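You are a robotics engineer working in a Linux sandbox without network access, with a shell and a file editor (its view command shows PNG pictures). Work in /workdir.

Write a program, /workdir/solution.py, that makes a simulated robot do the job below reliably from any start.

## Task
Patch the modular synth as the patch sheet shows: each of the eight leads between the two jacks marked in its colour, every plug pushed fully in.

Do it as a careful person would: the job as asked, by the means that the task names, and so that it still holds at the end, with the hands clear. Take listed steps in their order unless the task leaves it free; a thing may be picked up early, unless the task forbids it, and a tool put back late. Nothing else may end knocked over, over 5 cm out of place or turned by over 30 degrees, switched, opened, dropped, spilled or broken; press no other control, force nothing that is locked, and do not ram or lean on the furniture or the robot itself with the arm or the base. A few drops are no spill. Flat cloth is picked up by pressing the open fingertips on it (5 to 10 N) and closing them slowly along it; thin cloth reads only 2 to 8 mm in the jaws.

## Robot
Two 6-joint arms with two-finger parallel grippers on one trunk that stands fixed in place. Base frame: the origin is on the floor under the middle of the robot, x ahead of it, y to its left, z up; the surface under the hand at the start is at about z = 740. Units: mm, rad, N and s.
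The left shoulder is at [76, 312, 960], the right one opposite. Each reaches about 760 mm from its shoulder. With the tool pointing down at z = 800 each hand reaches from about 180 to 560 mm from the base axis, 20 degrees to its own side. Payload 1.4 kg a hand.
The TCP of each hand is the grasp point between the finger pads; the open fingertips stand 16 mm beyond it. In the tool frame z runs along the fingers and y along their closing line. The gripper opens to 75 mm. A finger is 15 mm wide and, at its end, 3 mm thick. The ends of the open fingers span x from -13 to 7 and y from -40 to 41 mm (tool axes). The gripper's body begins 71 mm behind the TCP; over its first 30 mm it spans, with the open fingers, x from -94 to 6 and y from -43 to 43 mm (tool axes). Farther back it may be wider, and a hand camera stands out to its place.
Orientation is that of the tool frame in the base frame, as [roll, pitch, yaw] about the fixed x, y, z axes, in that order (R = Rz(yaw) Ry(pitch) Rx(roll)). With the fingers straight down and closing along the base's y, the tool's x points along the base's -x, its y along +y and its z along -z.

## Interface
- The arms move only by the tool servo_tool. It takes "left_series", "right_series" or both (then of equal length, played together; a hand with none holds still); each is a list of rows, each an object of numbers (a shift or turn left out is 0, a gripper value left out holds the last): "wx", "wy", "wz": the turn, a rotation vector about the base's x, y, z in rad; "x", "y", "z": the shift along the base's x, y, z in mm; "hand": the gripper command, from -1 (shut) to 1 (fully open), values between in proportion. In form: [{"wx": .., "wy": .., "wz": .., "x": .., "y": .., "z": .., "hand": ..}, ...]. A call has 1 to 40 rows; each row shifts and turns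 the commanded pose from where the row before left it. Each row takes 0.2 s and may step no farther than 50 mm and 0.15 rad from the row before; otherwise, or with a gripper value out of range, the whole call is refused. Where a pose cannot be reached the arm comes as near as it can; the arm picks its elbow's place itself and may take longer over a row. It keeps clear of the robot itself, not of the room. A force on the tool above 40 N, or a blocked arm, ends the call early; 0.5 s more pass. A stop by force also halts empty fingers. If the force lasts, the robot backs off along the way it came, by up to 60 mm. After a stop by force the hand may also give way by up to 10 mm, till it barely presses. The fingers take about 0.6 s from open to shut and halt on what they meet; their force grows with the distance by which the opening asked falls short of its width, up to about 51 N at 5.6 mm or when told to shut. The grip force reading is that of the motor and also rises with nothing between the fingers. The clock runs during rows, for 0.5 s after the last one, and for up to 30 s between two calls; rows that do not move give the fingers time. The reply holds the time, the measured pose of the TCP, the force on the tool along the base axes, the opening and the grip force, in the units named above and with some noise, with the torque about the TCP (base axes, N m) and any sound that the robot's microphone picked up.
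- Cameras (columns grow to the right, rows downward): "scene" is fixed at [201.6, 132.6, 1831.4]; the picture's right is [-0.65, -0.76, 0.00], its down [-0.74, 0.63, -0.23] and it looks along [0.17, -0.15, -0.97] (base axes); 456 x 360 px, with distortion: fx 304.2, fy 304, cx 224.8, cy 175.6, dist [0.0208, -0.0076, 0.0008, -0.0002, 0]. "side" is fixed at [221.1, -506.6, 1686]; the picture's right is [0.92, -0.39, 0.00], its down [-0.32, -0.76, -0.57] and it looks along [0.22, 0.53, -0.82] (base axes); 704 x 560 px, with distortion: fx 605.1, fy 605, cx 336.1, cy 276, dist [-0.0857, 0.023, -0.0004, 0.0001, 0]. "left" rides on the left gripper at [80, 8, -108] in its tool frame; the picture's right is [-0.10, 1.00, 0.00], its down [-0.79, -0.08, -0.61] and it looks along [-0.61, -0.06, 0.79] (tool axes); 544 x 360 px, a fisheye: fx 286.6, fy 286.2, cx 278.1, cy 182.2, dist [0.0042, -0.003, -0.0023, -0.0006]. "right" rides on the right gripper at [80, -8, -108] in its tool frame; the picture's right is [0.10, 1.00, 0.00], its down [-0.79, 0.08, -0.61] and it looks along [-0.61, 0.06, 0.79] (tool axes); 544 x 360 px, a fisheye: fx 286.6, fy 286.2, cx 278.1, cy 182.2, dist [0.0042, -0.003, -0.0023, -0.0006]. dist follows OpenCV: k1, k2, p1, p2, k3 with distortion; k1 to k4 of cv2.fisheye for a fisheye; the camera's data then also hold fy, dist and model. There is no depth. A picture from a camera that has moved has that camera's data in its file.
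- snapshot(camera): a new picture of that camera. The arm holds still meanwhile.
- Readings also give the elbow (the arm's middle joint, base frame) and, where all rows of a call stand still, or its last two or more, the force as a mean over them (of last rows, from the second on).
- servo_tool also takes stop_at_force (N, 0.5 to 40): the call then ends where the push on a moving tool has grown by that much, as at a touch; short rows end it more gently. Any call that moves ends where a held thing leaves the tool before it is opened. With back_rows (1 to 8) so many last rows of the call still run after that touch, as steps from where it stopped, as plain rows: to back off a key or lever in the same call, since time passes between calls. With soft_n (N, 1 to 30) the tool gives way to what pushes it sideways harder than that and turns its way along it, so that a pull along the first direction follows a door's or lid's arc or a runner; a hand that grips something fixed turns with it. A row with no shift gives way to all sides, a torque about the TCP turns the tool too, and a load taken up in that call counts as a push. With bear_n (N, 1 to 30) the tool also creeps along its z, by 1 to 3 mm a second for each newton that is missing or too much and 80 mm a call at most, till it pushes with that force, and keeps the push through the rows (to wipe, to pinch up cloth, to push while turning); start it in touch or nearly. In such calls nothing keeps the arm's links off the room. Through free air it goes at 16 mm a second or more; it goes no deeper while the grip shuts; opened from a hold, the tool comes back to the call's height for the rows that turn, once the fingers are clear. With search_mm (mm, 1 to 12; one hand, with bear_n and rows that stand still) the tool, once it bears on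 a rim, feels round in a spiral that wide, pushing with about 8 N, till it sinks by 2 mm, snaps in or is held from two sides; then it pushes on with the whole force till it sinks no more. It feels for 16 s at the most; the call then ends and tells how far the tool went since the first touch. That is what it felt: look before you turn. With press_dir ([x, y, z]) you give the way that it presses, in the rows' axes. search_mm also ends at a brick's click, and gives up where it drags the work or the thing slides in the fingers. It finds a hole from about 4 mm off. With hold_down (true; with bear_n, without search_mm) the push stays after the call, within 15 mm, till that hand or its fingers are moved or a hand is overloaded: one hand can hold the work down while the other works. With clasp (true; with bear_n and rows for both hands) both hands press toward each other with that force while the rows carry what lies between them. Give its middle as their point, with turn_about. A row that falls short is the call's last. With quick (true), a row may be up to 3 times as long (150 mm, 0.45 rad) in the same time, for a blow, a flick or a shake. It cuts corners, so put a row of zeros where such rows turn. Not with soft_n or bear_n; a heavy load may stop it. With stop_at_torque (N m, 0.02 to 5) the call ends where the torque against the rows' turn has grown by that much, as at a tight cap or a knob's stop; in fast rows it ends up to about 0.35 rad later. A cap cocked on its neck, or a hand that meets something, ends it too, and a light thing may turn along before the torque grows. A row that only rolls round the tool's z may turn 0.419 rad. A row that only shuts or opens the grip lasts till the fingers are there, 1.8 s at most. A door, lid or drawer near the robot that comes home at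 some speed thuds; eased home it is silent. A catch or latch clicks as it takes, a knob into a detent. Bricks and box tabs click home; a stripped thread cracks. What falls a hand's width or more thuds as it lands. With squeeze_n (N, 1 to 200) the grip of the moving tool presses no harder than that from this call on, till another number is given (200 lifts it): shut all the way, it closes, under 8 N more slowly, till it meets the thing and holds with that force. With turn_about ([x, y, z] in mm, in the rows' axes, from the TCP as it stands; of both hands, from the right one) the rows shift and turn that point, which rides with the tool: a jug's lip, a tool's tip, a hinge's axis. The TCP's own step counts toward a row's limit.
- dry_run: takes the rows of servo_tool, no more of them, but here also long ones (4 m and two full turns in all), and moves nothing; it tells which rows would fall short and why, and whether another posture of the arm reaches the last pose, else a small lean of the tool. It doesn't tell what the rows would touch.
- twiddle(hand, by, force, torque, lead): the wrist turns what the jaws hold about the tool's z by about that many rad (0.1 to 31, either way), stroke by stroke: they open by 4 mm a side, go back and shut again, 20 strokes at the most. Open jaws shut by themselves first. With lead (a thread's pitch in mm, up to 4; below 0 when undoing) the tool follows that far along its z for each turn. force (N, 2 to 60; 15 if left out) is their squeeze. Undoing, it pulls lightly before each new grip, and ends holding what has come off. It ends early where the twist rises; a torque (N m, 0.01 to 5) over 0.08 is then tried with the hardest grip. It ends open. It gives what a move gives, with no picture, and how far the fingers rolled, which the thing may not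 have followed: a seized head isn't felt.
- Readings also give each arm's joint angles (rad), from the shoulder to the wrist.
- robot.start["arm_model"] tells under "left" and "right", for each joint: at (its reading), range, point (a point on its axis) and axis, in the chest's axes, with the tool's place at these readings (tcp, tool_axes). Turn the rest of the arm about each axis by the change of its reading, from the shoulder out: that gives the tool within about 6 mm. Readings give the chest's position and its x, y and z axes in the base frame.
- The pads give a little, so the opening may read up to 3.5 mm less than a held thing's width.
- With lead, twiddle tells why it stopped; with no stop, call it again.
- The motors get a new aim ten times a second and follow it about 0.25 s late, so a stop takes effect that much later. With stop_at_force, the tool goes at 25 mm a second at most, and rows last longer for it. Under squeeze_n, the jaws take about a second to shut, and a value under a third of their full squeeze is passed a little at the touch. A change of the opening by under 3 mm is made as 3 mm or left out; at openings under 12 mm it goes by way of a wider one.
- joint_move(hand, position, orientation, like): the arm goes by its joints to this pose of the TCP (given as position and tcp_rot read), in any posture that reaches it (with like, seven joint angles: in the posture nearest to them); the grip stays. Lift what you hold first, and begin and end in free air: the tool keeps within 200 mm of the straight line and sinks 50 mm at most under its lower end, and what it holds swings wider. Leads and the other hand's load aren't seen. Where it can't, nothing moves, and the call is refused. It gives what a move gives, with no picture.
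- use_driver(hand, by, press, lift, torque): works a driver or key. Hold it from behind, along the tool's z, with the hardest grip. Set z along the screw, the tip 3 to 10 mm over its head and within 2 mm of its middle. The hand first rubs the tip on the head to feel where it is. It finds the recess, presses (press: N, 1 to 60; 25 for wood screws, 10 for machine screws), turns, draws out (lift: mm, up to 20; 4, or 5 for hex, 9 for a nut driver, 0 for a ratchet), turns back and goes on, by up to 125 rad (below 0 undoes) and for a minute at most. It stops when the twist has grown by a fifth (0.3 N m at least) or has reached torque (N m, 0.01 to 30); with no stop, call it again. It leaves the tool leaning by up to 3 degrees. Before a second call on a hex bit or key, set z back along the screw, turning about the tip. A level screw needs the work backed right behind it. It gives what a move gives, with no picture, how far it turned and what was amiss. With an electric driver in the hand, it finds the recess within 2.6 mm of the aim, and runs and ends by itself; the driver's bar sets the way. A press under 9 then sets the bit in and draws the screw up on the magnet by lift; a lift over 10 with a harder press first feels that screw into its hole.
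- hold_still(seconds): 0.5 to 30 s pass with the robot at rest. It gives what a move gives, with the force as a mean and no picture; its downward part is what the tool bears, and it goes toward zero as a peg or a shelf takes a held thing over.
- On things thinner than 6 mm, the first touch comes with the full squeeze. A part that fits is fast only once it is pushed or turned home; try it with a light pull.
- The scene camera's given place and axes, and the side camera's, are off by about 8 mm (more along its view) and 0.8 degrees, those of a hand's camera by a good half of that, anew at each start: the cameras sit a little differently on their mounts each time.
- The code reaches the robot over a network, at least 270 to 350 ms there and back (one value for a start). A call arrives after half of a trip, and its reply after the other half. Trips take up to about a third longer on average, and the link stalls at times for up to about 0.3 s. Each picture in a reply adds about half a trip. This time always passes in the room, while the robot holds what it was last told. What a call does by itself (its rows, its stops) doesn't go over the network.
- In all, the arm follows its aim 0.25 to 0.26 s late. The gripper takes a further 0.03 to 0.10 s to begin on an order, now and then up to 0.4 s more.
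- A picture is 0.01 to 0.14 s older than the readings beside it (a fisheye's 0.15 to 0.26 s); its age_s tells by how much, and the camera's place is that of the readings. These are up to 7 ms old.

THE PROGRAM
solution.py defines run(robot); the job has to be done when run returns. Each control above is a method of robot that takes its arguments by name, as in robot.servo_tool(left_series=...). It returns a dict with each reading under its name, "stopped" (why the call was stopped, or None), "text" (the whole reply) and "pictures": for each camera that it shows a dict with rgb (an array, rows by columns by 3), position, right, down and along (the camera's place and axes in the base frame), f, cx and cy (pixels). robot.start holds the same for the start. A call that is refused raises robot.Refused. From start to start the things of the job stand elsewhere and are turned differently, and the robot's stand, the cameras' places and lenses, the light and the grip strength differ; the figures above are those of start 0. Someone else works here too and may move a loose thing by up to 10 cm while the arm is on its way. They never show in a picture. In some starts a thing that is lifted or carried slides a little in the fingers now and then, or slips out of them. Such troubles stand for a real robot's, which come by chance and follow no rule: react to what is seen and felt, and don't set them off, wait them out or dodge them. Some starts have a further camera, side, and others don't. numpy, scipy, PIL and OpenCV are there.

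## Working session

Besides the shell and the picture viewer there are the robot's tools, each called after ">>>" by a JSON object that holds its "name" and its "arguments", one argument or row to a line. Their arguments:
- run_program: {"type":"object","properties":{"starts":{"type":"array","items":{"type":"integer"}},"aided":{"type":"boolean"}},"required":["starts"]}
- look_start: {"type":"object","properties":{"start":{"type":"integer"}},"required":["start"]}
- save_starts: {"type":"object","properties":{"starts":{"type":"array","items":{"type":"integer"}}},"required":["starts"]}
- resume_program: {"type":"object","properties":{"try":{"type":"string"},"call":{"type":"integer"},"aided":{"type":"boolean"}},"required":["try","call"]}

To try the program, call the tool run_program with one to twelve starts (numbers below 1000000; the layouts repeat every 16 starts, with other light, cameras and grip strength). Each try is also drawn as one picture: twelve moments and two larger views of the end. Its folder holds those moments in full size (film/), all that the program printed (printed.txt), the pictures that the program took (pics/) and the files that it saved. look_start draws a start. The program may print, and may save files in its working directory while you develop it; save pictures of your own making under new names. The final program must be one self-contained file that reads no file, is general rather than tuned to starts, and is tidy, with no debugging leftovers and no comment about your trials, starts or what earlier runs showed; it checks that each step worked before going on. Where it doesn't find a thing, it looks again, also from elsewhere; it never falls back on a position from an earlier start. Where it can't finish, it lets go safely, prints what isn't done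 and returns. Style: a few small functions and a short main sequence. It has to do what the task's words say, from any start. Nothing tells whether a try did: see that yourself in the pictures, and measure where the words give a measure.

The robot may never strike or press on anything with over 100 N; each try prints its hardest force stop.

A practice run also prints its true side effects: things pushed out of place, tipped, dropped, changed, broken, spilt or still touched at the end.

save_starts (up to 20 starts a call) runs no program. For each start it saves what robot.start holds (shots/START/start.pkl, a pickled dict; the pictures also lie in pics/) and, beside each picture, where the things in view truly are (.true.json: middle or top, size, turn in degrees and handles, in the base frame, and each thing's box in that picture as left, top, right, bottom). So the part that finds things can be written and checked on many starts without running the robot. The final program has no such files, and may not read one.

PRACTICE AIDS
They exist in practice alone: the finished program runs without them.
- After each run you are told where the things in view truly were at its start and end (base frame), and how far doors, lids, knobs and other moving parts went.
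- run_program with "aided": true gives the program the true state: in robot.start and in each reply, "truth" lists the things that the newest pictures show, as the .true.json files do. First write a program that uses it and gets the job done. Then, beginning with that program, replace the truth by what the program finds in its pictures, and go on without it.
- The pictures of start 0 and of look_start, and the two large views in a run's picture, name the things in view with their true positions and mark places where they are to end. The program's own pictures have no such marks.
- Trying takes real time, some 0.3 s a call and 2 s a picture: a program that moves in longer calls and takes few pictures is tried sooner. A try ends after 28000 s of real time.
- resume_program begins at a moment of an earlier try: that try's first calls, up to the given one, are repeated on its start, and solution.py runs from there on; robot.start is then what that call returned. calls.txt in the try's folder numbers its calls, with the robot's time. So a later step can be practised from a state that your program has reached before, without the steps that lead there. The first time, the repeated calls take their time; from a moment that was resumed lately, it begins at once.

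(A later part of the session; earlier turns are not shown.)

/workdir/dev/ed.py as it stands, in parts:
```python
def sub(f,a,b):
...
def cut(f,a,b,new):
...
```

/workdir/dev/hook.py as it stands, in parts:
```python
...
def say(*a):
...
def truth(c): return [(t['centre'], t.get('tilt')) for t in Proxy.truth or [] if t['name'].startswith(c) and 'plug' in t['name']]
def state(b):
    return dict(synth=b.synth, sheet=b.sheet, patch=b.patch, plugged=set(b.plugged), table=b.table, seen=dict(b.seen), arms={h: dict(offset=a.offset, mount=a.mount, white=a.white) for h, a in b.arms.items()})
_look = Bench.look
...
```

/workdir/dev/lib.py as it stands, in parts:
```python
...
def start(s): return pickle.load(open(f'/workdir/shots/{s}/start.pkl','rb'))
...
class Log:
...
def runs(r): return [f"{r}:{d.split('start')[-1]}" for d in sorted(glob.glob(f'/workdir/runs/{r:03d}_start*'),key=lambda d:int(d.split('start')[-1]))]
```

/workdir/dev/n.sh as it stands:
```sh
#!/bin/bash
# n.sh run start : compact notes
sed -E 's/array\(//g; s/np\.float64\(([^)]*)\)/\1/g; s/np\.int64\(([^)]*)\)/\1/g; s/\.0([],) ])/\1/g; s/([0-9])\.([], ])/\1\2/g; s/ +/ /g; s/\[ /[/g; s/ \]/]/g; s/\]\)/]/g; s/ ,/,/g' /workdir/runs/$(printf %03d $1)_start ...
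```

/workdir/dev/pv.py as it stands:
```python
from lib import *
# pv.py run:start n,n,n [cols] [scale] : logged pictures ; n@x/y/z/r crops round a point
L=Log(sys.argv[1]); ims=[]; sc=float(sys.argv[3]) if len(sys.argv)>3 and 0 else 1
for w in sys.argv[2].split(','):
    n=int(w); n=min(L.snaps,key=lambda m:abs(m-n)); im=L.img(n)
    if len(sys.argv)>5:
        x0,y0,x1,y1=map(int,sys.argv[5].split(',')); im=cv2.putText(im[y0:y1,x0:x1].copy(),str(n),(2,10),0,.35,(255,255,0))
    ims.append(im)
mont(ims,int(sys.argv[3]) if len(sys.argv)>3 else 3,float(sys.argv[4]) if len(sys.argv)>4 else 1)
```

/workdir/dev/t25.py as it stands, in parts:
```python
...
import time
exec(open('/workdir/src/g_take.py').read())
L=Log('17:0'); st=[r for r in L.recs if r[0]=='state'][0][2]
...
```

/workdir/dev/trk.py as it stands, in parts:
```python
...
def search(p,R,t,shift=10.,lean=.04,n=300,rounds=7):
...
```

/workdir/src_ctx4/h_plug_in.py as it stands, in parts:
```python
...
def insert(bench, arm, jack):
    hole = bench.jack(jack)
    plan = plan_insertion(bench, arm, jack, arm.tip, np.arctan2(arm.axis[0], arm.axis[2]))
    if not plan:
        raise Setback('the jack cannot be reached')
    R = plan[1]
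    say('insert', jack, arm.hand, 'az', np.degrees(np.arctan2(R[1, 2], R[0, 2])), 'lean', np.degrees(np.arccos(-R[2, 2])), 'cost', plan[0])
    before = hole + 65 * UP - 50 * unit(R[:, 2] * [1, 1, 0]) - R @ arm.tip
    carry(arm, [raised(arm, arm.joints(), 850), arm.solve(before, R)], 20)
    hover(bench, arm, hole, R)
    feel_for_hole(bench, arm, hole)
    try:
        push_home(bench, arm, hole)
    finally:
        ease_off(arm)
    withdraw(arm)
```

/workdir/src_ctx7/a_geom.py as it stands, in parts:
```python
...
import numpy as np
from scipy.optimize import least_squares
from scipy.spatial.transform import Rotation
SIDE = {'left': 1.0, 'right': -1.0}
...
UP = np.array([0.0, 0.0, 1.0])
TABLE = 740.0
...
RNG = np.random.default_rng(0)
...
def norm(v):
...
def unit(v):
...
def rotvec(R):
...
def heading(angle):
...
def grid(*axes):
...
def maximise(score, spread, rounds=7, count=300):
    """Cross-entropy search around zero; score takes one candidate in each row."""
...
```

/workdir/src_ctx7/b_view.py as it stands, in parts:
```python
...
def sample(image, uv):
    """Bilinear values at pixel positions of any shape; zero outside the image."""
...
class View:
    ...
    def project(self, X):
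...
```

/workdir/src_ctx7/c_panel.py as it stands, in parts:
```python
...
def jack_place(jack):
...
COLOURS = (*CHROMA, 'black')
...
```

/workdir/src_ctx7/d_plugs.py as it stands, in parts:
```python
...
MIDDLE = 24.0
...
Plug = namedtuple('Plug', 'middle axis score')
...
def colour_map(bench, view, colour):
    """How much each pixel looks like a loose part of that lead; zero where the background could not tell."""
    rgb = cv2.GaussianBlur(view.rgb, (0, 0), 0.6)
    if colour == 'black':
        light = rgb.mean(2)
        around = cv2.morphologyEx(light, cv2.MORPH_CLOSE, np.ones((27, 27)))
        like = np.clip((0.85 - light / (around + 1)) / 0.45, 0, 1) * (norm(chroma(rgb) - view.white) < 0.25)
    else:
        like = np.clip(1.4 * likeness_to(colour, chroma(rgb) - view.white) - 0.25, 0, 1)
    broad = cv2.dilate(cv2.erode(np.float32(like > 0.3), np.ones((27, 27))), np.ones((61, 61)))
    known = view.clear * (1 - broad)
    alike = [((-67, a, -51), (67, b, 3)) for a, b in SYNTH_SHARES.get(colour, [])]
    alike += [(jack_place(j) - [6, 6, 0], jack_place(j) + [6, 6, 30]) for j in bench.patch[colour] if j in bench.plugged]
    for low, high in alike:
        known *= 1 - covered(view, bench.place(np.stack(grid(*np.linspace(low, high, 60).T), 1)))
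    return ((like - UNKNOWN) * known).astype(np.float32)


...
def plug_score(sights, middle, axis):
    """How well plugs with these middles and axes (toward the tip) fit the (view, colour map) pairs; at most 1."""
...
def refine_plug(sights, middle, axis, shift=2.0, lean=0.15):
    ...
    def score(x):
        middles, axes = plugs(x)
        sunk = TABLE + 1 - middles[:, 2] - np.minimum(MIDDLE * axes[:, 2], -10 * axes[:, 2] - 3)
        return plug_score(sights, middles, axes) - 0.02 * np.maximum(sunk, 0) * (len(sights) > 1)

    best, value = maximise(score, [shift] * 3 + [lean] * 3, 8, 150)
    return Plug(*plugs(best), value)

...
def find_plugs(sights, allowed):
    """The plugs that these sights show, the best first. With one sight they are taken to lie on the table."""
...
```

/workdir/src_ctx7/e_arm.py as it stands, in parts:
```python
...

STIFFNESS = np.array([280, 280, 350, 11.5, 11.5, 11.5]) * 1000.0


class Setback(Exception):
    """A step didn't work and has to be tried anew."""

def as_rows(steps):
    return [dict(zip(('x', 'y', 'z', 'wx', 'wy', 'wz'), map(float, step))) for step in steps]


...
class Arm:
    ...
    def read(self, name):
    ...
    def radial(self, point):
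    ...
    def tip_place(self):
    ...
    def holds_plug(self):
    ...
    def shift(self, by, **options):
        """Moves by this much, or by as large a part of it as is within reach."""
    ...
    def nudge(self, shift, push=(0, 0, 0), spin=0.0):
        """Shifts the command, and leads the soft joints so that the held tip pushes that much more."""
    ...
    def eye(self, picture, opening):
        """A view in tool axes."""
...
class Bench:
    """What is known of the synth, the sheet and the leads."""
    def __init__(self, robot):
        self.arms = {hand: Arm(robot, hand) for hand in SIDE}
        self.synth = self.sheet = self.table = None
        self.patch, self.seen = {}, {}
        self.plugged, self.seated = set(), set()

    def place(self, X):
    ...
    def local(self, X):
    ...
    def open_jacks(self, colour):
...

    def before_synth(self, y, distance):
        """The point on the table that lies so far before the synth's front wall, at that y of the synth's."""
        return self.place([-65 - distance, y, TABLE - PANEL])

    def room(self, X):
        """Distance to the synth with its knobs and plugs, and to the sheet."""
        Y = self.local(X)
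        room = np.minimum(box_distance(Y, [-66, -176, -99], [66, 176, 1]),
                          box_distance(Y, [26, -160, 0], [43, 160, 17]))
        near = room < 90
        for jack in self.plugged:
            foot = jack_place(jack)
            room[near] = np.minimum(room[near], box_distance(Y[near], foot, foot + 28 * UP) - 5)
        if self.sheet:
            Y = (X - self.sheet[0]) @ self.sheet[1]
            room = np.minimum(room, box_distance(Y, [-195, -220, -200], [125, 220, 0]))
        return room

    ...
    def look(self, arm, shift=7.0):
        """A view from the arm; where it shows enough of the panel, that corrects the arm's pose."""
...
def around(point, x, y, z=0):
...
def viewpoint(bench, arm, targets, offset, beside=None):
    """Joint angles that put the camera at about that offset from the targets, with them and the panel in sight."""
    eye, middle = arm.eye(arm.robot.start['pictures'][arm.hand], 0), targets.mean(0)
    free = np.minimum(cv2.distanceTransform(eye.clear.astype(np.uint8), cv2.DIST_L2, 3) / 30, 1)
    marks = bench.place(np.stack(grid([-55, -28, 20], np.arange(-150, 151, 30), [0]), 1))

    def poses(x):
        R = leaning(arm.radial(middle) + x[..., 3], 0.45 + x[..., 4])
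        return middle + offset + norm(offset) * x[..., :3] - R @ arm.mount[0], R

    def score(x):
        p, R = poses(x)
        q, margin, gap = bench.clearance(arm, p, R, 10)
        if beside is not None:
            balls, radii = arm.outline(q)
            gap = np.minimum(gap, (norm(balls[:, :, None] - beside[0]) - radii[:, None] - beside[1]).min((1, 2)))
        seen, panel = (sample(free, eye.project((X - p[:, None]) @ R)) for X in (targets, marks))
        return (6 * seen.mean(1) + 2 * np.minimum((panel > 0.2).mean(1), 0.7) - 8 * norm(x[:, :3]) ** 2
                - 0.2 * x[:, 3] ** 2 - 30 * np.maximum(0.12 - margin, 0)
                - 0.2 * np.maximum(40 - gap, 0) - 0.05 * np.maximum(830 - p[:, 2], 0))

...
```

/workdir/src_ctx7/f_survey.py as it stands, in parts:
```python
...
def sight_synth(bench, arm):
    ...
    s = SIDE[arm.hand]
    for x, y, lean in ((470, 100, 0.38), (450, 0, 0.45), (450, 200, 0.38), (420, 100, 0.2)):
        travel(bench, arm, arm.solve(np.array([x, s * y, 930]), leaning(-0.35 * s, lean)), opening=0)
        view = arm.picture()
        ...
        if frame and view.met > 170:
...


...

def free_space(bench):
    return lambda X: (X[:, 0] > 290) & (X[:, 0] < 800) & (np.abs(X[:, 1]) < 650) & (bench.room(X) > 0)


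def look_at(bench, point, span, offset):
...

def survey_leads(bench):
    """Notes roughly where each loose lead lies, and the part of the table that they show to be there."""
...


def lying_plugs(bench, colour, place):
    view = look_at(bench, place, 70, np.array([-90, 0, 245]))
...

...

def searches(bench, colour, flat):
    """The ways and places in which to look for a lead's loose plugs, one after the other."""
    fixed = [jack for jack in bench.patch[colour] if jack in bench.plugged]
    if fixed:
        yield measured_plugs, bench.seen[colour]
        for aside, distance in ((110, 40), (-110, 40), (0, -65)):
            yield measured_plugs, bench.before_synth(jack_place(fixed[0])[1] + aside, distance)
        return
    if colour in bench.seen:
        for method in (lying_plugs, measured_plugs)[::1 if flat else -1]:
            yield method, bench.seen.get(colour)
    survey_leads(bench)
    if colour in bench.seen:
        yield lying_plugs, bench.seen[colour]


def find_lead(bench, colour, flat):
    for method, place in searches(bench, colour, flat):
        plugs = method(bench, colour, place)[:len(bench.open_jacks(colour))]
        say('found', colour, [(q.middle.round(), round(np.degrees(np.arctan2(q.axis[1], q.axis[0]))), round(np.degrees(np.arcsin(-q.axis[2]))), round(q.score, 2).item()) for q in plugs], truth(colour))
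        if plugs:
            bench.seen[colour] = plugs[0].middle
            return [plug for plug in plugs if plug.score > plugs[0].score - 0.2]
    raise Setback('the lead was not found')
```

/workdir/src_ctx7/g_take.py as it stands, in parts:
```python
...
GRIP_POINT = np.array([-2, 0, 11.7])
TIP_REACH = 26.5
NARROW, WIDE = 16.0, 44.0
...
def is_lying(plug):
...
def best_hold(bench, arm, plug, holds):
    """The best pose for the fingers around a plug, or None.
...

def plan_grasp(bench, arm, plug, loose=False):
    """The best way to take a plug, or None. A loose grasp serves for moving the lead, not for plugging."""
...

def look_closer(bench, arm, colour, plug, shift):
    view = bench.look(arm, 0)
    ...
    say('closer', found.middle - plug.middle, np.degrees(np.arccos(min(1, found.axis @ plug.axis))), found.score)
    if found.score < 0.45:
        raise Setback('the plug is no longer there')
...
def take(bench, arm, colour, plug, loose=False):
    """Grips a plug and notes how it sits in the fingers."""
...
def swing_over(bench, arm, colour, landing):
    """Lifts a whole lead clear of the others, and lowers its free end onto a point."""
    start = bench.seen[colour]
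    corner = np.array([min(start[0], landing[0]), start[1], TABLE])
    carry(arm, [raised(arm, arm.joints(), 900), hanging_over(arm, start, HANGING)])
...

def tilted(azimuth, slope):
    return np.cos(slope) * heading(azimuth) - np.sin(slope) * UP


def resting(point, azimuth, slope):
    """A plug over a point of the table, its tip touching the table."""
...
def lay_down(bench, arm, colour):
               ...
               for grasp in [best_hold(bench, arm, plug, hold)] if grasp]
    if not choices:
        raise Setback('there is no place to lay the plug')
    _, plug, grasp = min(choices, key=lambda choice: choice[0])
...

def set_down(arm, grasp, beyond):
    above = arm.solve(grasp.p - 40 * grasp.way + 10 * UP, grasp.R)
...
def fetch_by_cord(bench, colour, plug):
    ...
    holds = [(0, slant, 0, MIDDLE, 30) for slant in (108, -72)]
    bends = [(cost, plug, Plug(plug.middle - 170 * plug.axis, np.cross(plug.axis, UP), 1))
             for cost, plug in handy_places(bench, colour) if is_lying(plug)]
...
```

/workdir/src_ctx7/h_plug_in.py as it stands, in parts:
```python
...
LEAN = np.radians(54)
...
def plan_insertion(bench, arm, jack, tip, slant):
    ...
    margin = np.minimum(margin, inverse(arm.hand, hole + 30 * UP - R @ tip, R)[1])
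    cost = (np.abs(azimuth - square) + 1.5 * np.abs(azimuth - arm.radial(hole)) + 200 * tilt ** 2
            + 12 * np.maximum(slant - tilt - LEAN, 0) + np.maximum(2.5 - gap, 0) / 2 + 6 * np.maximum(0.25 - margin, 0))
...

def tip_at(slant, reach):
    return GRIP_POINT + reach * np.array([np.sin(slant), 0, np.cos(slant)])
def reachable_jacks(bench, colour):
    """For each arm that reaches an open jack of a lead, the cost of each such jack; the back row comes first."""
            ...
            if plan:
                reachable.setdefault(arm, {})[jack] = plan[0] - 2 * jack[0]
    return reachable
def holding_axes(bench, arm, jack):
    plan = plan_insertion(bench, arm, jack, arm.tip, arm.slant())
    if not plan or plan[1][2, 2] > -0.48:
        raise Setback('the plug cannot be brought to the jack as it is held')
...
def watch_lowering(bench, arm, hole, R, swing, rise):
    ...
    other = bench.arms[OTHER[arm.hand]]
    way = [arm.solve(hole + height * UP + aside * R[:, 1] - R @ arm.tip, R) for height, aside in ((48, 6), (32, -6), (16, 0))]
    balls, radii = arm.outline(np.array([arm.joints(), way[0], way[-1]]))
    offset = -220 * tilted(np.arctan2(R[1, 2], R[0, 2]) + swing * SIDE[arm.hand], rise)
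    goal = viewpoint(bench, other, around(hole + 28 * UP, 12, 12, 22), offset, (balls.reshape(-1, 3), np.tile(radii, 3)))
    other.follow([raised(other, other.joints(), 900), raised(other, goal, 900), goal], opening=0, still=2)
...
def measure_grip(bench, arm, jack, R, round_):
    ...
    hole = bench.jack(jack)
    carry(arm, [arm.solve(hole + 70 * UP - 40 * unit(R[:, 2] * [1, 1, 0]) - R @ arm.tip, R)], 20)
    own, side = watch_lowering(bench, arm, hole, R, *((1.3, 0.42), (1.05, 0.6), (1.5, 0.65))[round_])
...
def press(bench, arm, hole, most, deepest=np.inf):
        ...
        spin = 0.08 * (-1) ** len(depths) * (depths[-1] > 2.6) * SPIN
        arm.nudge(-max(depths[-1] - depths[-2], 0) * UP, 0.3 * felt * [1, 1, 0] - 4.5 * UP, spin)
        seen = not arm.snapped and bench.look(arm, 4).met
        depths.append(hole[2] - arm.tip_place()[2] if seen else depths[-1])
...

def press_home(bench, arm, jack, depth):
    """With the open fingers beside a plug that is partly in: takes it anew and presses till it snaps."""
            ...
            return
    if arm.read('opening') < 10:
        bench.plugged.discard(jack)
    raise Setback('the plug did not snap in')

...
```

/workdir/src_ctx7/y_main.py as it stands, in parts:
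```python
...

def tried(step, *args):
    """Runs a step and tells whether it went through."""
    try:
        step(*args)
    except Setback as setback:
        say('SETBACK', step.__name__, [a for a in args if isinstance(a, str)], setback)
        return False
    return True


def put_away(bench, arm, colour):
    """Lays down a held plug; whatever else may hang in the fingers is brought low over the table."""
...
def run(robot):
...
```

View /workdir/v/b.png

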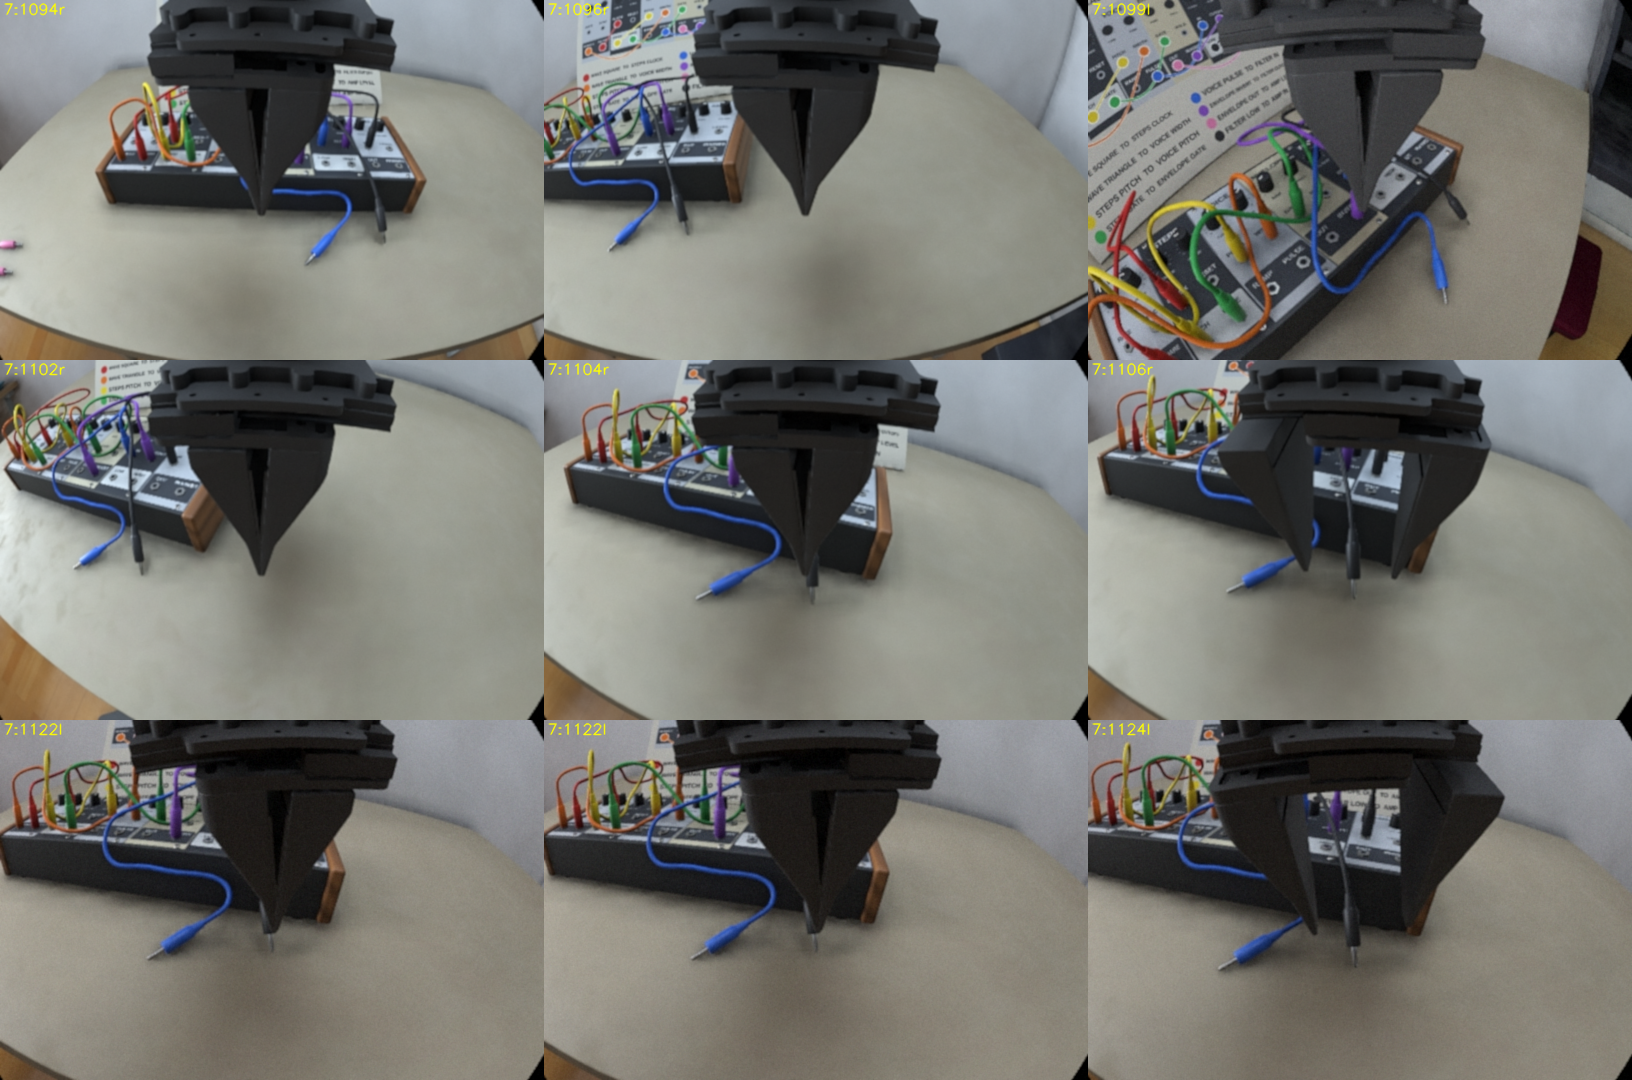

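```bash
cd /workdir && cat > dev/t64.py <<'E'
from lib import *
# own-camera met during measuring, against jack, arm and azimuth
import re,subprocess
for r in runs(24):
    txt=subprocess.run(['dev/n.sh',*r.split(':')],capture_output=True,text=True).stdout.splitlines()
    out=[]
    for i,l in enumerate(txt):
        if ' held ' in l:
            p=[x for x in txt[:i] if ' plan ' in x][-1]
            m=re.search(r'plan \((\d), (\d+)\) (\w)\w+ az (\S+) lean (\S+)',p); own=re.findall(r'\[([\d, ]+)\]',l)
            out.append(f"{'FB'[int(m[1])]}{m[2]}{m[3]} {float(m[4]):.0f}/{float(m[5]):.0f}:{own[0].split(', ')[-1]},{own[1].split(', ')[-1]}")
    print(r,' | '.join(out[:34]))
E
python dev/t64.py; python dev/pv.py 24:4 1202,1205,1208,1209,1234,1237 3 1
```

```text
24:1 B2l -26/54:221,166 | F1l -26/59:205,189 | B4r 29/54:128,189 | F2l -26/55:209,181 | B5r 29/54:151,144 | F0l -21/59:190,154 | F0r 39/49:0,146 | F0r 39/49:0,129 | F0r 39/49:0,84 | F0r 38/59:93,163 | F0r 39/58:107,144 | B6l -26/54:160,160 | B6r 18/59:0,0 | B6r 18/59:0,0 | B6r 18/59:0,0 | B8l -36/54:0,0 | B8l -36/54:0,0 | B8l -36/54:0,0 | B8l -36/57:0,0 | B8l -36/57:0,0 | B8l -36/57:0,0 | B8l -36/55:0,0 | B8l -36/55:0,0 | B8l -36/55:0,0 | B8l -36/54:0,0 | B8l -36/54:0,0 | B8l -36/54:0,0 | B8l -36/54:0,0 | B8l -36/54:0,0 | B8l -36/54:0,0 | B8l -36/55:0,0 | B8l -36/55:0,0 | B8l -36/55:0,0 | B8l -36/54:0,0
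24:4 B2l -12/54:182,158 | F1l -6/59:169,154 | B4r 39/55:137,158 | F2l -11/59:200,155 | B5r 39/55:148,158 | F0l -6/59:123,120 | B6l -21/54:168,133 | F3l -16/59:210,159 | B8l -26/54:131,138 | F5l -21/59:177,127 | B9r 29/54:180,195 | F7l -26/59:150,147 | F7r 34/55:178,164 | B10r 29/54:156,184 | B11l -36/54:0,132 | B11l -36/54:0,134 | B11l -36/54:0,0 | B11l -36/57:70,130 | B11l -36/55:0,128 | B11l -36/55:0,78 | B11l -36/55:0,136 | B11l -36/55:0,122 | B11l -36/55:0,85 | B11l -36/54:77,123 | B11l -36/54:71,130 | F6l -21/59:148,129
24:7 B2l -25/54:212,181 | F1l -25/59:202,191 | B4r 35/54:146,175 | F2r 40/59:105,168 | B5r 30/54:157,178 | F0l -20/59:190,163 | B6l -35/54:146,177 | F3l -30/59:176,197 | B8l -40/54:123,154 | F5l -35/59:171,154 | B9r 20/54:159,142 | F7r 30/59:169,167 | B10r 20/54:154,133 | B11l -45/54:74,145 | B11l -45/55:72,135 | F6r 30/59:146,153 | F5r 35/59:139,170
24:10 B2l -25/54:209,176 | F1l -20/59:202,183 | B4r 35/54:150,165 | F2l -25/59:188,183 | B6l -35/54:158,164 | B6l -35/55:148,142 | F3r 40/59:135,166 | B8r 25/54:195,166 | F5r 35/55:164,172 | B9r 20/55:178,143 | F7r 30/59:180,206 | B10r 20/56:173,147 | F8r 25/55:183,186 | B11l -45/54:0,151 | B11l -45/54:0,139 | B11l -45/54:0,102 | B11l -45/51:70,144 | F6r 30/58:162,194
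```

View /workdir/v/b.png

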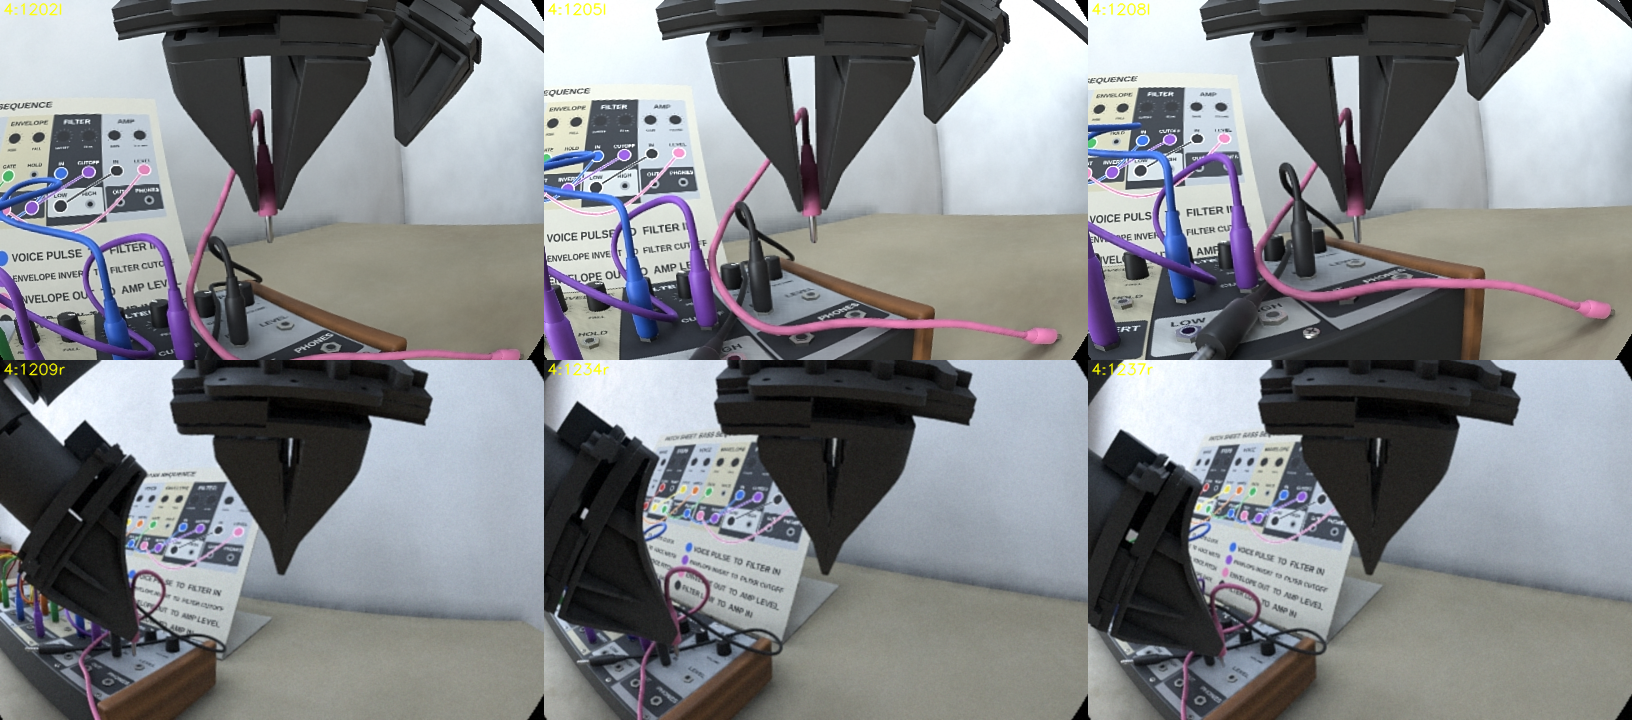

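```bash
cd /workdir && cat dev/ed.py && cat > dev/p1.py <<'E'
from ed import *
# --- viewing with a slit, so that no cord is pinched
import re,glob
for f in glob.glob('/workdir/src/[e-y]_*.py'):
    s=open(f).read(); s=s.replace('opening=0','opening=SLIT'); open(f,'w').write(s)
sub('e_arm.py',"STIFFNESS = np.array([280, 280, 350, 11.5, 11.5, 11.5]) * 1000.0\n","STIFFNESS = np.array([280, 280, 350, 11.5, 11.5, 11.5]) * 1000.0\nSLIT = 6.0  # an opening that hides little from the camera and cannot pinch a cord\n")
sub('e_arm.py',"arm.eye(arm.robot.start['pictures'][arm.hand], 0)","arm.eye(arm.robot.start['pictures'][arm.hand], SLIT)")
sub('e_arm.py',"        self.synth = self.sheet = self.table = None\n","        self.synth = self.sheet = self.span = self.edge = None\n")
sub('e_arm.py',"""    def before_synth(""","""    def filled_jacks(self, colour):
        return [jack for jack in self.patch[colour] if jack in self.plugged]

    def inset(self, X):
        \"\"\"How far points lie behind the table's front edge.\"\"\"
        return X[..., 0] - np.interp(X[..., 1], *self.edge)

    def before_synth(""")
sub('e_arm.py',"[-195, -220, -200], [125, 220, 0]","[-195, -220, -200], [125, 220, 10]")
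sub('d_plugs.py',"for j in bench.patch[colour] if j in bench.plugged]","for j in bench.filled_jacks(colour)]")
sub('d_plugs.py',"""        return plug_score(sights, middles, axes) - 0.02 * np.maximum(sunk, 0) * (len(sights) > 1)

    best, value = maximise(score, [shift] * 3 + [lean] * 3, 8, 150)
    return Plug(*plugs(best), value)""","""        doubt = 0.02 * np.maximum(sunk, 0) if len(sights) > 1 else 0.015 * (1 - axes @ axis) / lean ** 2
        return plug_score(sights, middles, axes) - doubt

    best, value = maximise(score, [shift] * 3 + [lean] * 3, 8, 150)
    return Plug(*plugs(best), value)""")
cut('f_survey.py','def survey_leads(bench):','def lying_plugs(','''def front_edge(bench, view, y):
    """The x of the table's front edge near this y: where its colour ends, or else the view of it."""
    xs = np.arange(430, 220, -5.0)
    X = np.stack(grid(xs, y + np.arange(-90, 91, 10), [TABLE]), 1).reshape(len(xs), -1, 3)
    uv = view.project(X)
    seen = (sample(view.clear, uv) > 0.99) & (bench.room(X) > 15)
    tones = np.log(sample(view.rgb, uv) + 20)
    rows = np.flatnonzero(seen.sum(1) > 4)
    tones = np.array([np.median(tones[row, seen[row]], 0) for row in rows]).reshape(-1, 3)
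    ends = rows[:-2][norm(tones[2:] - tones[:-2]) > 0.25]
    return xs[np.r_[ends, rows[-1:], 0][0]] - 5


def survey_leads(bench):
    """Notes roughly where each loose lead lies, and how far the table reaches."""
    best, edge = {}, []
    for s in (1, -1):
        for x, aside in ((400, 110), (400, 300), (540, 290), (660, 290)):
            y = bench.synth[0][1] + s * aside
            view = look_at(bench, np.array([x, y, TABLE]), 100, np.array([-130, 0, 290]))
            if x == 400:
                edge.append((y, front_edge(bench, view, y)))
            for colour in [colour for colour in COLOURS if not bench.filled_jacks(colour)]:
                plugs = find_plugs([(view, colour_map(bench, view, colour))], free_space(bench))
                if sum(plug.score - 0.45 for plug in plugs) > best.get(colour, 0):
                    best[colour] = sum(plug.score - 0.45 for plug in plugs)
                    bench.seen[colour] = np.mean([plug.middle for plug in plugs], axis=0)
    if bench.edge is None:
        ys = [place[1] for place in (*bench.seen.values(), bench.place([0, 170, 0]), bench.place([0, -170, 0]))]
        bench.span, bench.edge = (min(ys), max(ys)), np.array(sorted(edge)).T
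    say('survey', {c: (bench.seen[c][:2].round().tolist(), round(float(v), 2)) for c, v in best.items()}, bench.edge[1])


''')
E
python dev/p1.py 2>&1 | tail; cat > dev/t65.py <<'E'
from lib import *
class B(Bench):
    def __init__(s,st): s.synth,s.sheet,s.plugged,s.patch,s.seen=st['synth'],st['sheet'],st['plugged'],st['patch'],st['seen']; s.seated=set(s.plugged)
for r in runs(24)+runs(23)+runs(22)+runs(21):
    L=Log(r); ns=[n for n in L.looks if n<60 and L.looks[n]['caller']=='look_at'][:8]
    b=B(L.looks[ns[0]]['state']); out=[]
    for n,a in zip([ns[5],ns[4],ns[0],ns[1]],(-300,-110,110,300)): out.append(int(front_edge(b,L.view(n),b.synth[0][1]+a)))
    print(r,out,int(b.synth[0][0]-65-np.mean(out)))
E
cd dev && python t65.py
```

```text
def sub(f,a,b):
    f='/workdir/src/'+f; s=open(f).read(); assert s.count(a)==1,(f,a,s.count(a)); open(f,'w').write(s.replace(a,b))
def cut(f,a,b,new):
    f='/workdir/src/'+f; s=open(f).read(); i=s.index(a); j=s.index(b,i) if b else len(s); open(f,'w').write(s[:i]+new+s[j:])
24:1 [300, 290, 285, 275] 178
24:4 [290, 295, 305, 320] 209
24:7 [375, 280, 285, 285] 136
24:10 [350, 345, 345, 350] 125
23:4 [290, 295, 305, 320] 209
23:5 [360, 285, 290, 295] 165
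23:6 [425, 340, 340, 355] 108
23:7 [375, 280, 285, 285] 136
23:8 [360, 350, 340, 330] 133
23:10 [345, 345, 345, 350] 126
23:12 [285, 285, 285, 365] 137
23:14 [345, 345, 350, 360] 131
22:1 [295, 290, 295, 295] 178
22:2 [295, 295, 295, 295] 186
22:4 [295, 290, 290, 295] 210
22:5 [350, 290, 290, 295] 170
22:6 [345, 340, 340, 345] 132
22:7 [380, 290, 290, 295] 137Traceback (most recent call last):
  File "/workdir/dev/t65.py", line 6, in <module>
    b=B(L.looks[ns[0]]['state']); out=[]
                ~~^^^
IndexError: list index out of range
```

```bash
cd /workdir && cat > dev/p2.py <<'E'
from ed import *
sub('f_survey.py',"""    tones = np.array([np.median(tones[row, seen[row]], 0) for row in rows]).reshape(-1, 3)
""","""    tones = median_filter(np.reshape([np.median(tones[row, seen[row]], 0) for row in rows], (-1, 3)), (7, 1))
""")
sub('a_geom.py',"from scipy.optimize","from scipy.ndimage import median_filter\nfrom scipy.optimize")
E
python dev/p2.py; cd dev && python t65.py 2>&1 | head -18
```

```text
24:1 [300, 290, 285, 275] 178
24:4 [290, 295, 305, 320] 209
24:7 [285, 280, 285, 285] 159
24:10 [345, 345, 345, 350] 126
23:4 [290, 295, 305, 320] 209
23:5 [290, 285, 290, 295] 182
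23:6 [340, 340, 340, 340] 133
23:7 [285, 280, 285, 285] 159
23:8 [360, 350, 340, 330] 133
23:10 [345, 345, 345, 350] 126
23:12 [285, 285, 285, 290] 156
23:14 [345, 345, 350, 350] 134
22:1 [295, 290, 295, 295] 178
22:2 [295, 295, 295, 295] 186
22:4 [295, 290, 290, 295] 210
22:5 [295, 290, 290, 295] 183
22:6 [345, 340, 340, 340] 133
22:7 [290, 290, 290, 295] 160
```

```bash
cd /workdir && cat > dev/p3.py <<'E'
from ed import *
cut('g_take.py','def plan_grasp(','def look_closer(','''def plan_grasp(bench, arm, plug, loose=False, twists=(0, -20, 20, -36, 36)):
    """The best way to take a plug, or None. A loose grasp serves for moving the lead, not for plugging."""
    if loose:
        holds = [(abs(slant - 85) / 30 + flip / 90 + abs(twist) / 8 + (MIDDLE - reach) / 3,
                  slant - flip, twist, reach, 22 + twist ** 2 / 130)
                 for slant in (58, 72, 90, 108, 122, 133) for flip in (0, 180)
                 for twist in (0, -22, 22, -40, 40, -54, 54, -66, 66) for reach in (MIDDLE, 20)]
    elif is_lying(plug):
        holds = [(abs(slant - 52) / 5 + abs(twist) / 9, slant, twist, TIP_REACH, NARROW + abs(twist) / 2)
                 for slant in (46, 49, 52, 55, 57.5, 60) for twist in twists]
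    else:
        holds = [(abs(slant - 45) / 7 + (TIP_REACH - reach) / 3 + abs(twist) / 9 + (opening == NARROW),
                  slant, twist, reach, opening + abs(twist) / 4)
                 for slant in (41, 45, 49, 53, 56) for reach in (TIP_REACH, 23.5)
                 for twist in twists for opening in (28, NARROW)[:1 if twist else 2]]
    return best_hold(bench, arm, plug, holds)


''')
sub('g_take.py',"if found.score < 0.45:","if found.score < 0.32:")
cut('g_take.py','def resting(','def set_down(','''def open_spots(bench, colour, taker):
    """Places and headings for a plug of a loose lead, with room for the cord behind it, each with its cost."""
    others = [place for other, place in bench.seen.items() if other != colour and not bench.filled_jacks(other)]
    for inset, y, side in zip(*grid([65, 100, 135], np.arange(*bench.span, 45), [1, -1])):
        point = np.array([np.interp(y, *bench.edge) + inset, y, TABLE])
        azimuth = side * np.pi / 2 + np.clip(taker.radial(point), -0.35, 0.35)
        lead = point - np.outer([0, 70, 140, 200], heading(azimuth))
        spare = min(bench.inset(lead).min() - 60, bench.room(lead).min() - 30,
                    lead[-1, 1] + 90 - bench.span[0], bench.span[1] + 90 - lead[-1, 1])
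        if spare > 0:
            yield max(40 - spare, 0) / 20 + sum(2 for place in others if norm(place - lead).min() < 70), point, azimuth


def tethered_spots(bench, colour):
    """Places and headings for a plug whose lead is in a jack: along the synth's front, each with its cost."""
    jack = bench.filled_jacks(colour)[0]
    for aside, distance, swing in zip(*grid([-125, -95, -60, 60, 95, 125], [50, 70, 90], [1.3, 1.6, 1.9])):
        point = bench.before_synth(jack_place(jack)[1] + aside, distance)
        if bench.inset(point) > 30:
            cost = norm(point - bench.seen[colour]) / 50 + abs(abs(aside) - 95) / 40 + 3 * abs(swing - 1.45)
            yield cost, point, rotvec(bench.synth[1])[2] + swing * np.sign(aside)


def handy_places(bench, colour):
    """Ways for a lead's loose plug to lie so that an arm can take it and plug it in, each with its cost."""
    for taker, costs in reachable_jacks(bench, colour).items():
        spots = tethered_spots(bench, colour) if bench.filled_jacks(colour) else open_spots(bench, colour, taker)
        for cost, point, azimuth in spots:
            plugs = [Plug(point + 4.5 * UP, heading(azimuth + error), 1) for error in (0, -0.3, 0.3)]
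            grasps = [plan_grasp(bench, taker, plug, twists=[0]) for plug in plugs]
            if any(grasps):
                yield cost + sum(grasp.cost if grasp else 8 for grasp in grasps) / 2 + min(costs.values()), plugs[0]


def lay_down(bench, arm, colour):
    """Sets the held plug on the table where it is easy to take."""
    hold = [(0, np.degrees(arm.slant()), 0, (arm.tip - GRIP_POINT) @ arm.axis, 30)]
    choices = [(cost + 0.4 * grasp.cost + 4 * slope + RNG.random(), plug, grasp)
               for cost, plug in handy_places(bench, colour) for slope in (0, 0.2, 0.45)
               for grasp in [best_hold(bench, arm, raised_plug(plug, slope), hold)] if grasp]
    if not choices:
        raise Setback('there is no place to lay the plug')
    _, plug, grasp = min(choices, key=lambda choice: choice[0])
    say('lay', plug.middle, np.degrees(np.arctan2(plug.axis[1], plug.axis[0])), np.degrees(np.arcsin(-(grasp.R @ arm.axis)[2])), _)
    if not bench.filled_jacks(colour):
        swing_over(bench, arm, colour, plug.middle - 190 * plug.axis)
    bench.seen[colour] = plug.middle
    set_down(arm, grasp, 8)


''')
sub('g_take.py','''def open_spots(''','''def raised_plug(plug, slope):
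    """A lying plug with its rear end lifted."""
    return Plug(plug.middle + 19 * np.sin(slope) * UP, np.cos(slope) * plug.axis - np.sin(slope) * UP, 1)


def open_spots(''')
sub('g_take.py','''def tilted(azimuth, slope):
    return np.cos(slope) * heading(azimuth) - np.sin(slope) * UP


''','')
cut('g_take.py','    bends = [(cost, plug,','    if not choices:\n        raise Setback(\'there is no place to lay the lead\')','''    choices = [(cost + 0.4 * grasp.cost + RNG.random(), plug, grasp) for cost, plug in handy_places(bench, colour)
               for bend in [Plug(plug.middle - 170 * plug.axis, np.cross(plug.axis, UP), 1)]
               for grasp in [best_hold(bench, arm, bend, holds)] if grasp]
''')
sub('g_take.py',"corner = np.array([min(start[0], landing[0]), start[1], TABLE])","corner = np.array([landing[0], start[1], TABLE])")
# --- insertion
sub('h_plug_in.py',"offset = -220 * tilted(np.arctan2(R[1, 2], R[0, 2]) + swing * SIDE[arm.hand], rise)","offset = 220 * (np.sin(rise) * UP - np.cos(rise) * heading(np.arctan2(R[1, 2], R[0, 2]) + swing * SIDE[arm.hand]))")
cut('h_plug_in.py',"    cost = (np.abs(azimuth - square)","def tip_at(",'''    outward = np.abs(jack_place(jack)[1] + 100 * np.sin(azimuth - square))
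    cost = (np.abs(azimuth - square) + 1.5 * np.abs(azimuth - arm.radial(hole)) + 200 * tilt ** 2
            + 12 * np.maximum(slant - tilt - LEAN, 0) + np.maximum(2.5 - gap, 0) / 2
            + 6 * np.maximum(0.25 - margin, 0) + np.maximum(outward - 125, 0) / 20)
    cost[(margin < 0.04) | (gap < -4) | (outward > 190) | (slant - tilt > LEAN + 0.115)] = np.inf
    return (cost.min(), R[cost.argmin()]) if np.isfinite(cost.min()) else None


''')
sub('h_plug_in.py',"if not plan or plan[1][2, 2] > -0.48:","if not plan:")
sub('h_plug_in.py',"plan[0] - 2 * jack[0]","plan[0] - 2 * (jack[0] == FIRST[colour])")
sub('h_plug_in.py',"((48, 6), (32, -6), (16, 0))","((42, 6), (29, -6), (16, 0))")
sub('h_plug_in.py',"hole + 70 * UP - 40 * unit(R[:, 2] * [1, 1, 0]) - R @ arm.tip","hole + 52 * UP - 45 * unit(R[:, 2] * [1, 1, 0]) - R @ arm.tip")
sub('h_plug_in.py',"around(hole + 28 * UP, 12, 12, 22)","around(hole + 26 * UP, 12, 12, 20)")
sub('h_plug_in.py',"""        arm.nudge(-max(depths[-1] - depths[-2], 0) * UP, 0.3 * felt * [1, 1, 0] - 4.5 * UP, spin)
""","""        if not tried(arm.nudge, -max(depths[-1] - depths[-2], 0) * UP, 0.3 * felt * [1, 1, 0] - 4.5 * UP, spin):
            break
""")
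sub('h_plug_in.py',"""    if arm.read('opening') < 10:
        bench.plugged.discard(jack)
    raise Setback('the plug did not snap in')""","""    if arm.read('opening') < 6.5 or (arm.holds_plug() and comes_out(bench, arm)):
        bench.plugged.discard(jack)
    raise Setback('the plug did not snap in')""")
sub('h_plug_in.py',"def press_home(",'''def comes_out(bench, arm):
    """Lifts the held plug a little, and tells whether it followed."""
    height = arm.tip_place()[2]
    arm.shift(20 * UP, step=4)
    return bench.look(arm).met and arm.tip_place()[2] > height + 12


def press_home(''')
cut('y_main.py','def tried(','def put_away(','')
sub('e_arm.py','def as_rows(','''def tried(step, *args):
    """Runs a step and tells whether it went through."""
    try:
        step(*args)
    except Setback as setback:
        say('SETBACK', step.__name__, [a for a in args if isinstance(a, str)], setback)
        return False
    return True


def as_rows(''')
# --- searching
cut('f_survey.py','def searches(',None,'''def searches(bench, colour, flat):
    """The ways and places in which to look for a lead's loose plugs, one after the other."""
    if bench.filled_jacks(colour):
        yield measured_plugs, bench.seen[colour]
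        for aside, distance in ((0, 10), (110, 40), (-110, 40), (0, -75), (0, -170)):
            yield measured_plugs, bench.before_synth(jack_place(bench.filled_jacks(colour)[0])[1] + aside, distance)
        return
    if colour in bench.seen:
        for method in (lying_plugs, measured_plugs)[::1 if flat else -1]:
            yield method, bench.seen[colour]
    survey_leads(bench)
    if colour in bench.seen:
        yield lying_plugs, bench.seen[colour]


def find_lead(bench, colour, flat):
    """The loose plugs of a lead: the first that are seen clearly, or else the likeliest."""
    best = []
    for method, place in searches(bench, colour, flat):
        plugs = method(bench, colour, place)[:len(bench.open_jacks(colour))]
        say('found', colour, [(q.middle.round(), round(np.degrees(np.arctan2(q.axis[1], q.axis[0]))), round(np.degrees(np.arcsin(-q.axis[2]))), round(q.score, 2).item()) for q in plugs], truth(colour))
        if plugs and (not best or plugs[0].score > best[0].score):
            best = plugs
        if best and best[0].score > 0.58:
            break
    if not best:
        raise Setback('the lead was not found')
    bench.seen[colour] = best[0].middle
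    return [plug for plug in best if plug.score > best[0].score - 0.2]
''')
sub('f_survey.py',"""def free_space(bench):
    return lambda X: (X[:, 0] > 290) & (X[:, 0] < 800) & (np.abs(X[:, 1]) < 650) & (bench.room(X) > 0)
""","""def free_space(bench, colour):
    \"\"\"A test for the places where a loose part of that lead can be.\"\"\"
    def allowed(X):
        tied = [norm(X - bench.jack(jack)) < 270 for jack in bench.filled_jacks(colour)]
        return np.all([X[:, 0] > 270, X[:, 0] < 800, np.abs(X[:, 1]) < 650, bench.room(X) > 0, *tied], axis=0)
    return allowed
""")
import glob
for f in glob.glob('/workdir/src/[e-y]_*.py'):
    s=open(f).read(); s=s.replace('free_space(bench)','free_space(bench, colour)'); open(f,'w').write(s)
E
python dev/p3.py; sed -i 's/table=b.table/edge=b.edge, span=b.span/' dev/hook.py
cat > dev/t66.py <<'E'
from lib import *
import re,subprocess,time
say=lambda *a:None; FIRST={c:1 for c in COLOURS}
class R_: start=None
def bench_at(L,n):
    st=L.looks[max(m for m in L.looks if m<=n)]['state']; R_.start=L.start; b=Bench(R_)
    b.synth,b.sheet,b.plugged,b.patch,b.seen=st['synth'],st['sheet'],set(st['plugged']),st['patch'],dict(st['seen']); b.seated=set(b.plugged)
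    b.edge=st.get('edge'); b.span=st.get('span')
    if b.edge is None:
        ns=[n for n in L.looks if n<60 and L.looks[n]['caller']=='look_at'][:8]; b0=Bench(R_); b0.synth=L.looks[ns[0]]['state']['synth']
        b.edge=np.array([(b0.synth[0][1]+a,front_edge(b0,L.view(n),b0.synth[0][1]+a)) for n,a in zip([ns[5],ns[4],ns[0],ns[1]],(-300,-110,110,300))]).T
        b.span=st['table'][0][1],st['table'][1][1]
    return b
def show(g,p):
    if not g: return '-'
    a=p.axis@g.R; return f'c{g.cost:.1f} sl{np.degrees(np.arctan2(a[0],a[2])):.0f} tw{np.degrees(np.arcsin(a[1])):.0f}'
if __name__=='__main__':
  for r in ['24:4','24:7','24:10']:
    L=Log(r); txt=subprocess.run(['dev/n.sh',*r.split(':')],capture_output=True,text=True,cwd='/workdir').stdout.splitlines()
    for i,l in enumerate(txt):
        m=re.match(r'\[(\d+) \d+s\] found (\w+) \[\(\[(\S+), (\S+), (\S+)\], (\S+), (\S+), ',l)
        if not m or m[2]=='black': continue
        n=int(m[1]); b=bench_at(L,n); c=m[2]
        if not b.filled_jacks(c): continue
        az,sl=np.radians([float(m[6]),float(m[7])]); p=Plug(np.array([float(m[k]) for k in (3,4,5)]),np.cos(sl)*heading(az)-np.sin(sl)*UP,1)
        t=time.time(); o={a.hand[0]:show(plan_grasp(b,a,p),p) for a in reachable_jacks(b,c)}
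        print(r,n,c,(b.local(p.middle)-jack_place(b.filled_jacks(c)[0])*[0,1,0]+[65,0,0])[:2].round(),m[6],m[7],o,txt[i+1].split('] ')[1][:8],round(time.time()-t,2))
E
cd dev; python t66.py
```

```text
Traceback (most recent call last):
  File "/workdir/dev/t66.py", line 26, in <module>
    t=time.time(); o={a.hand[0]:show(plan_grasp(b,a,p),p) for a in reachable_jacks(b,c)}
                                                                   ~~~~~~~~~~~~~~~^^^^^
  File "/workdir/src/h_plug_in.py", line 36, in reachable_jacks
    reachable.setdefault(arm, {})[jack] = plan[0] - 2 * (jack[0] == FIRST[colour])
                                                                    ^^^^^
NameError: name 'FIRST' is not defined
```

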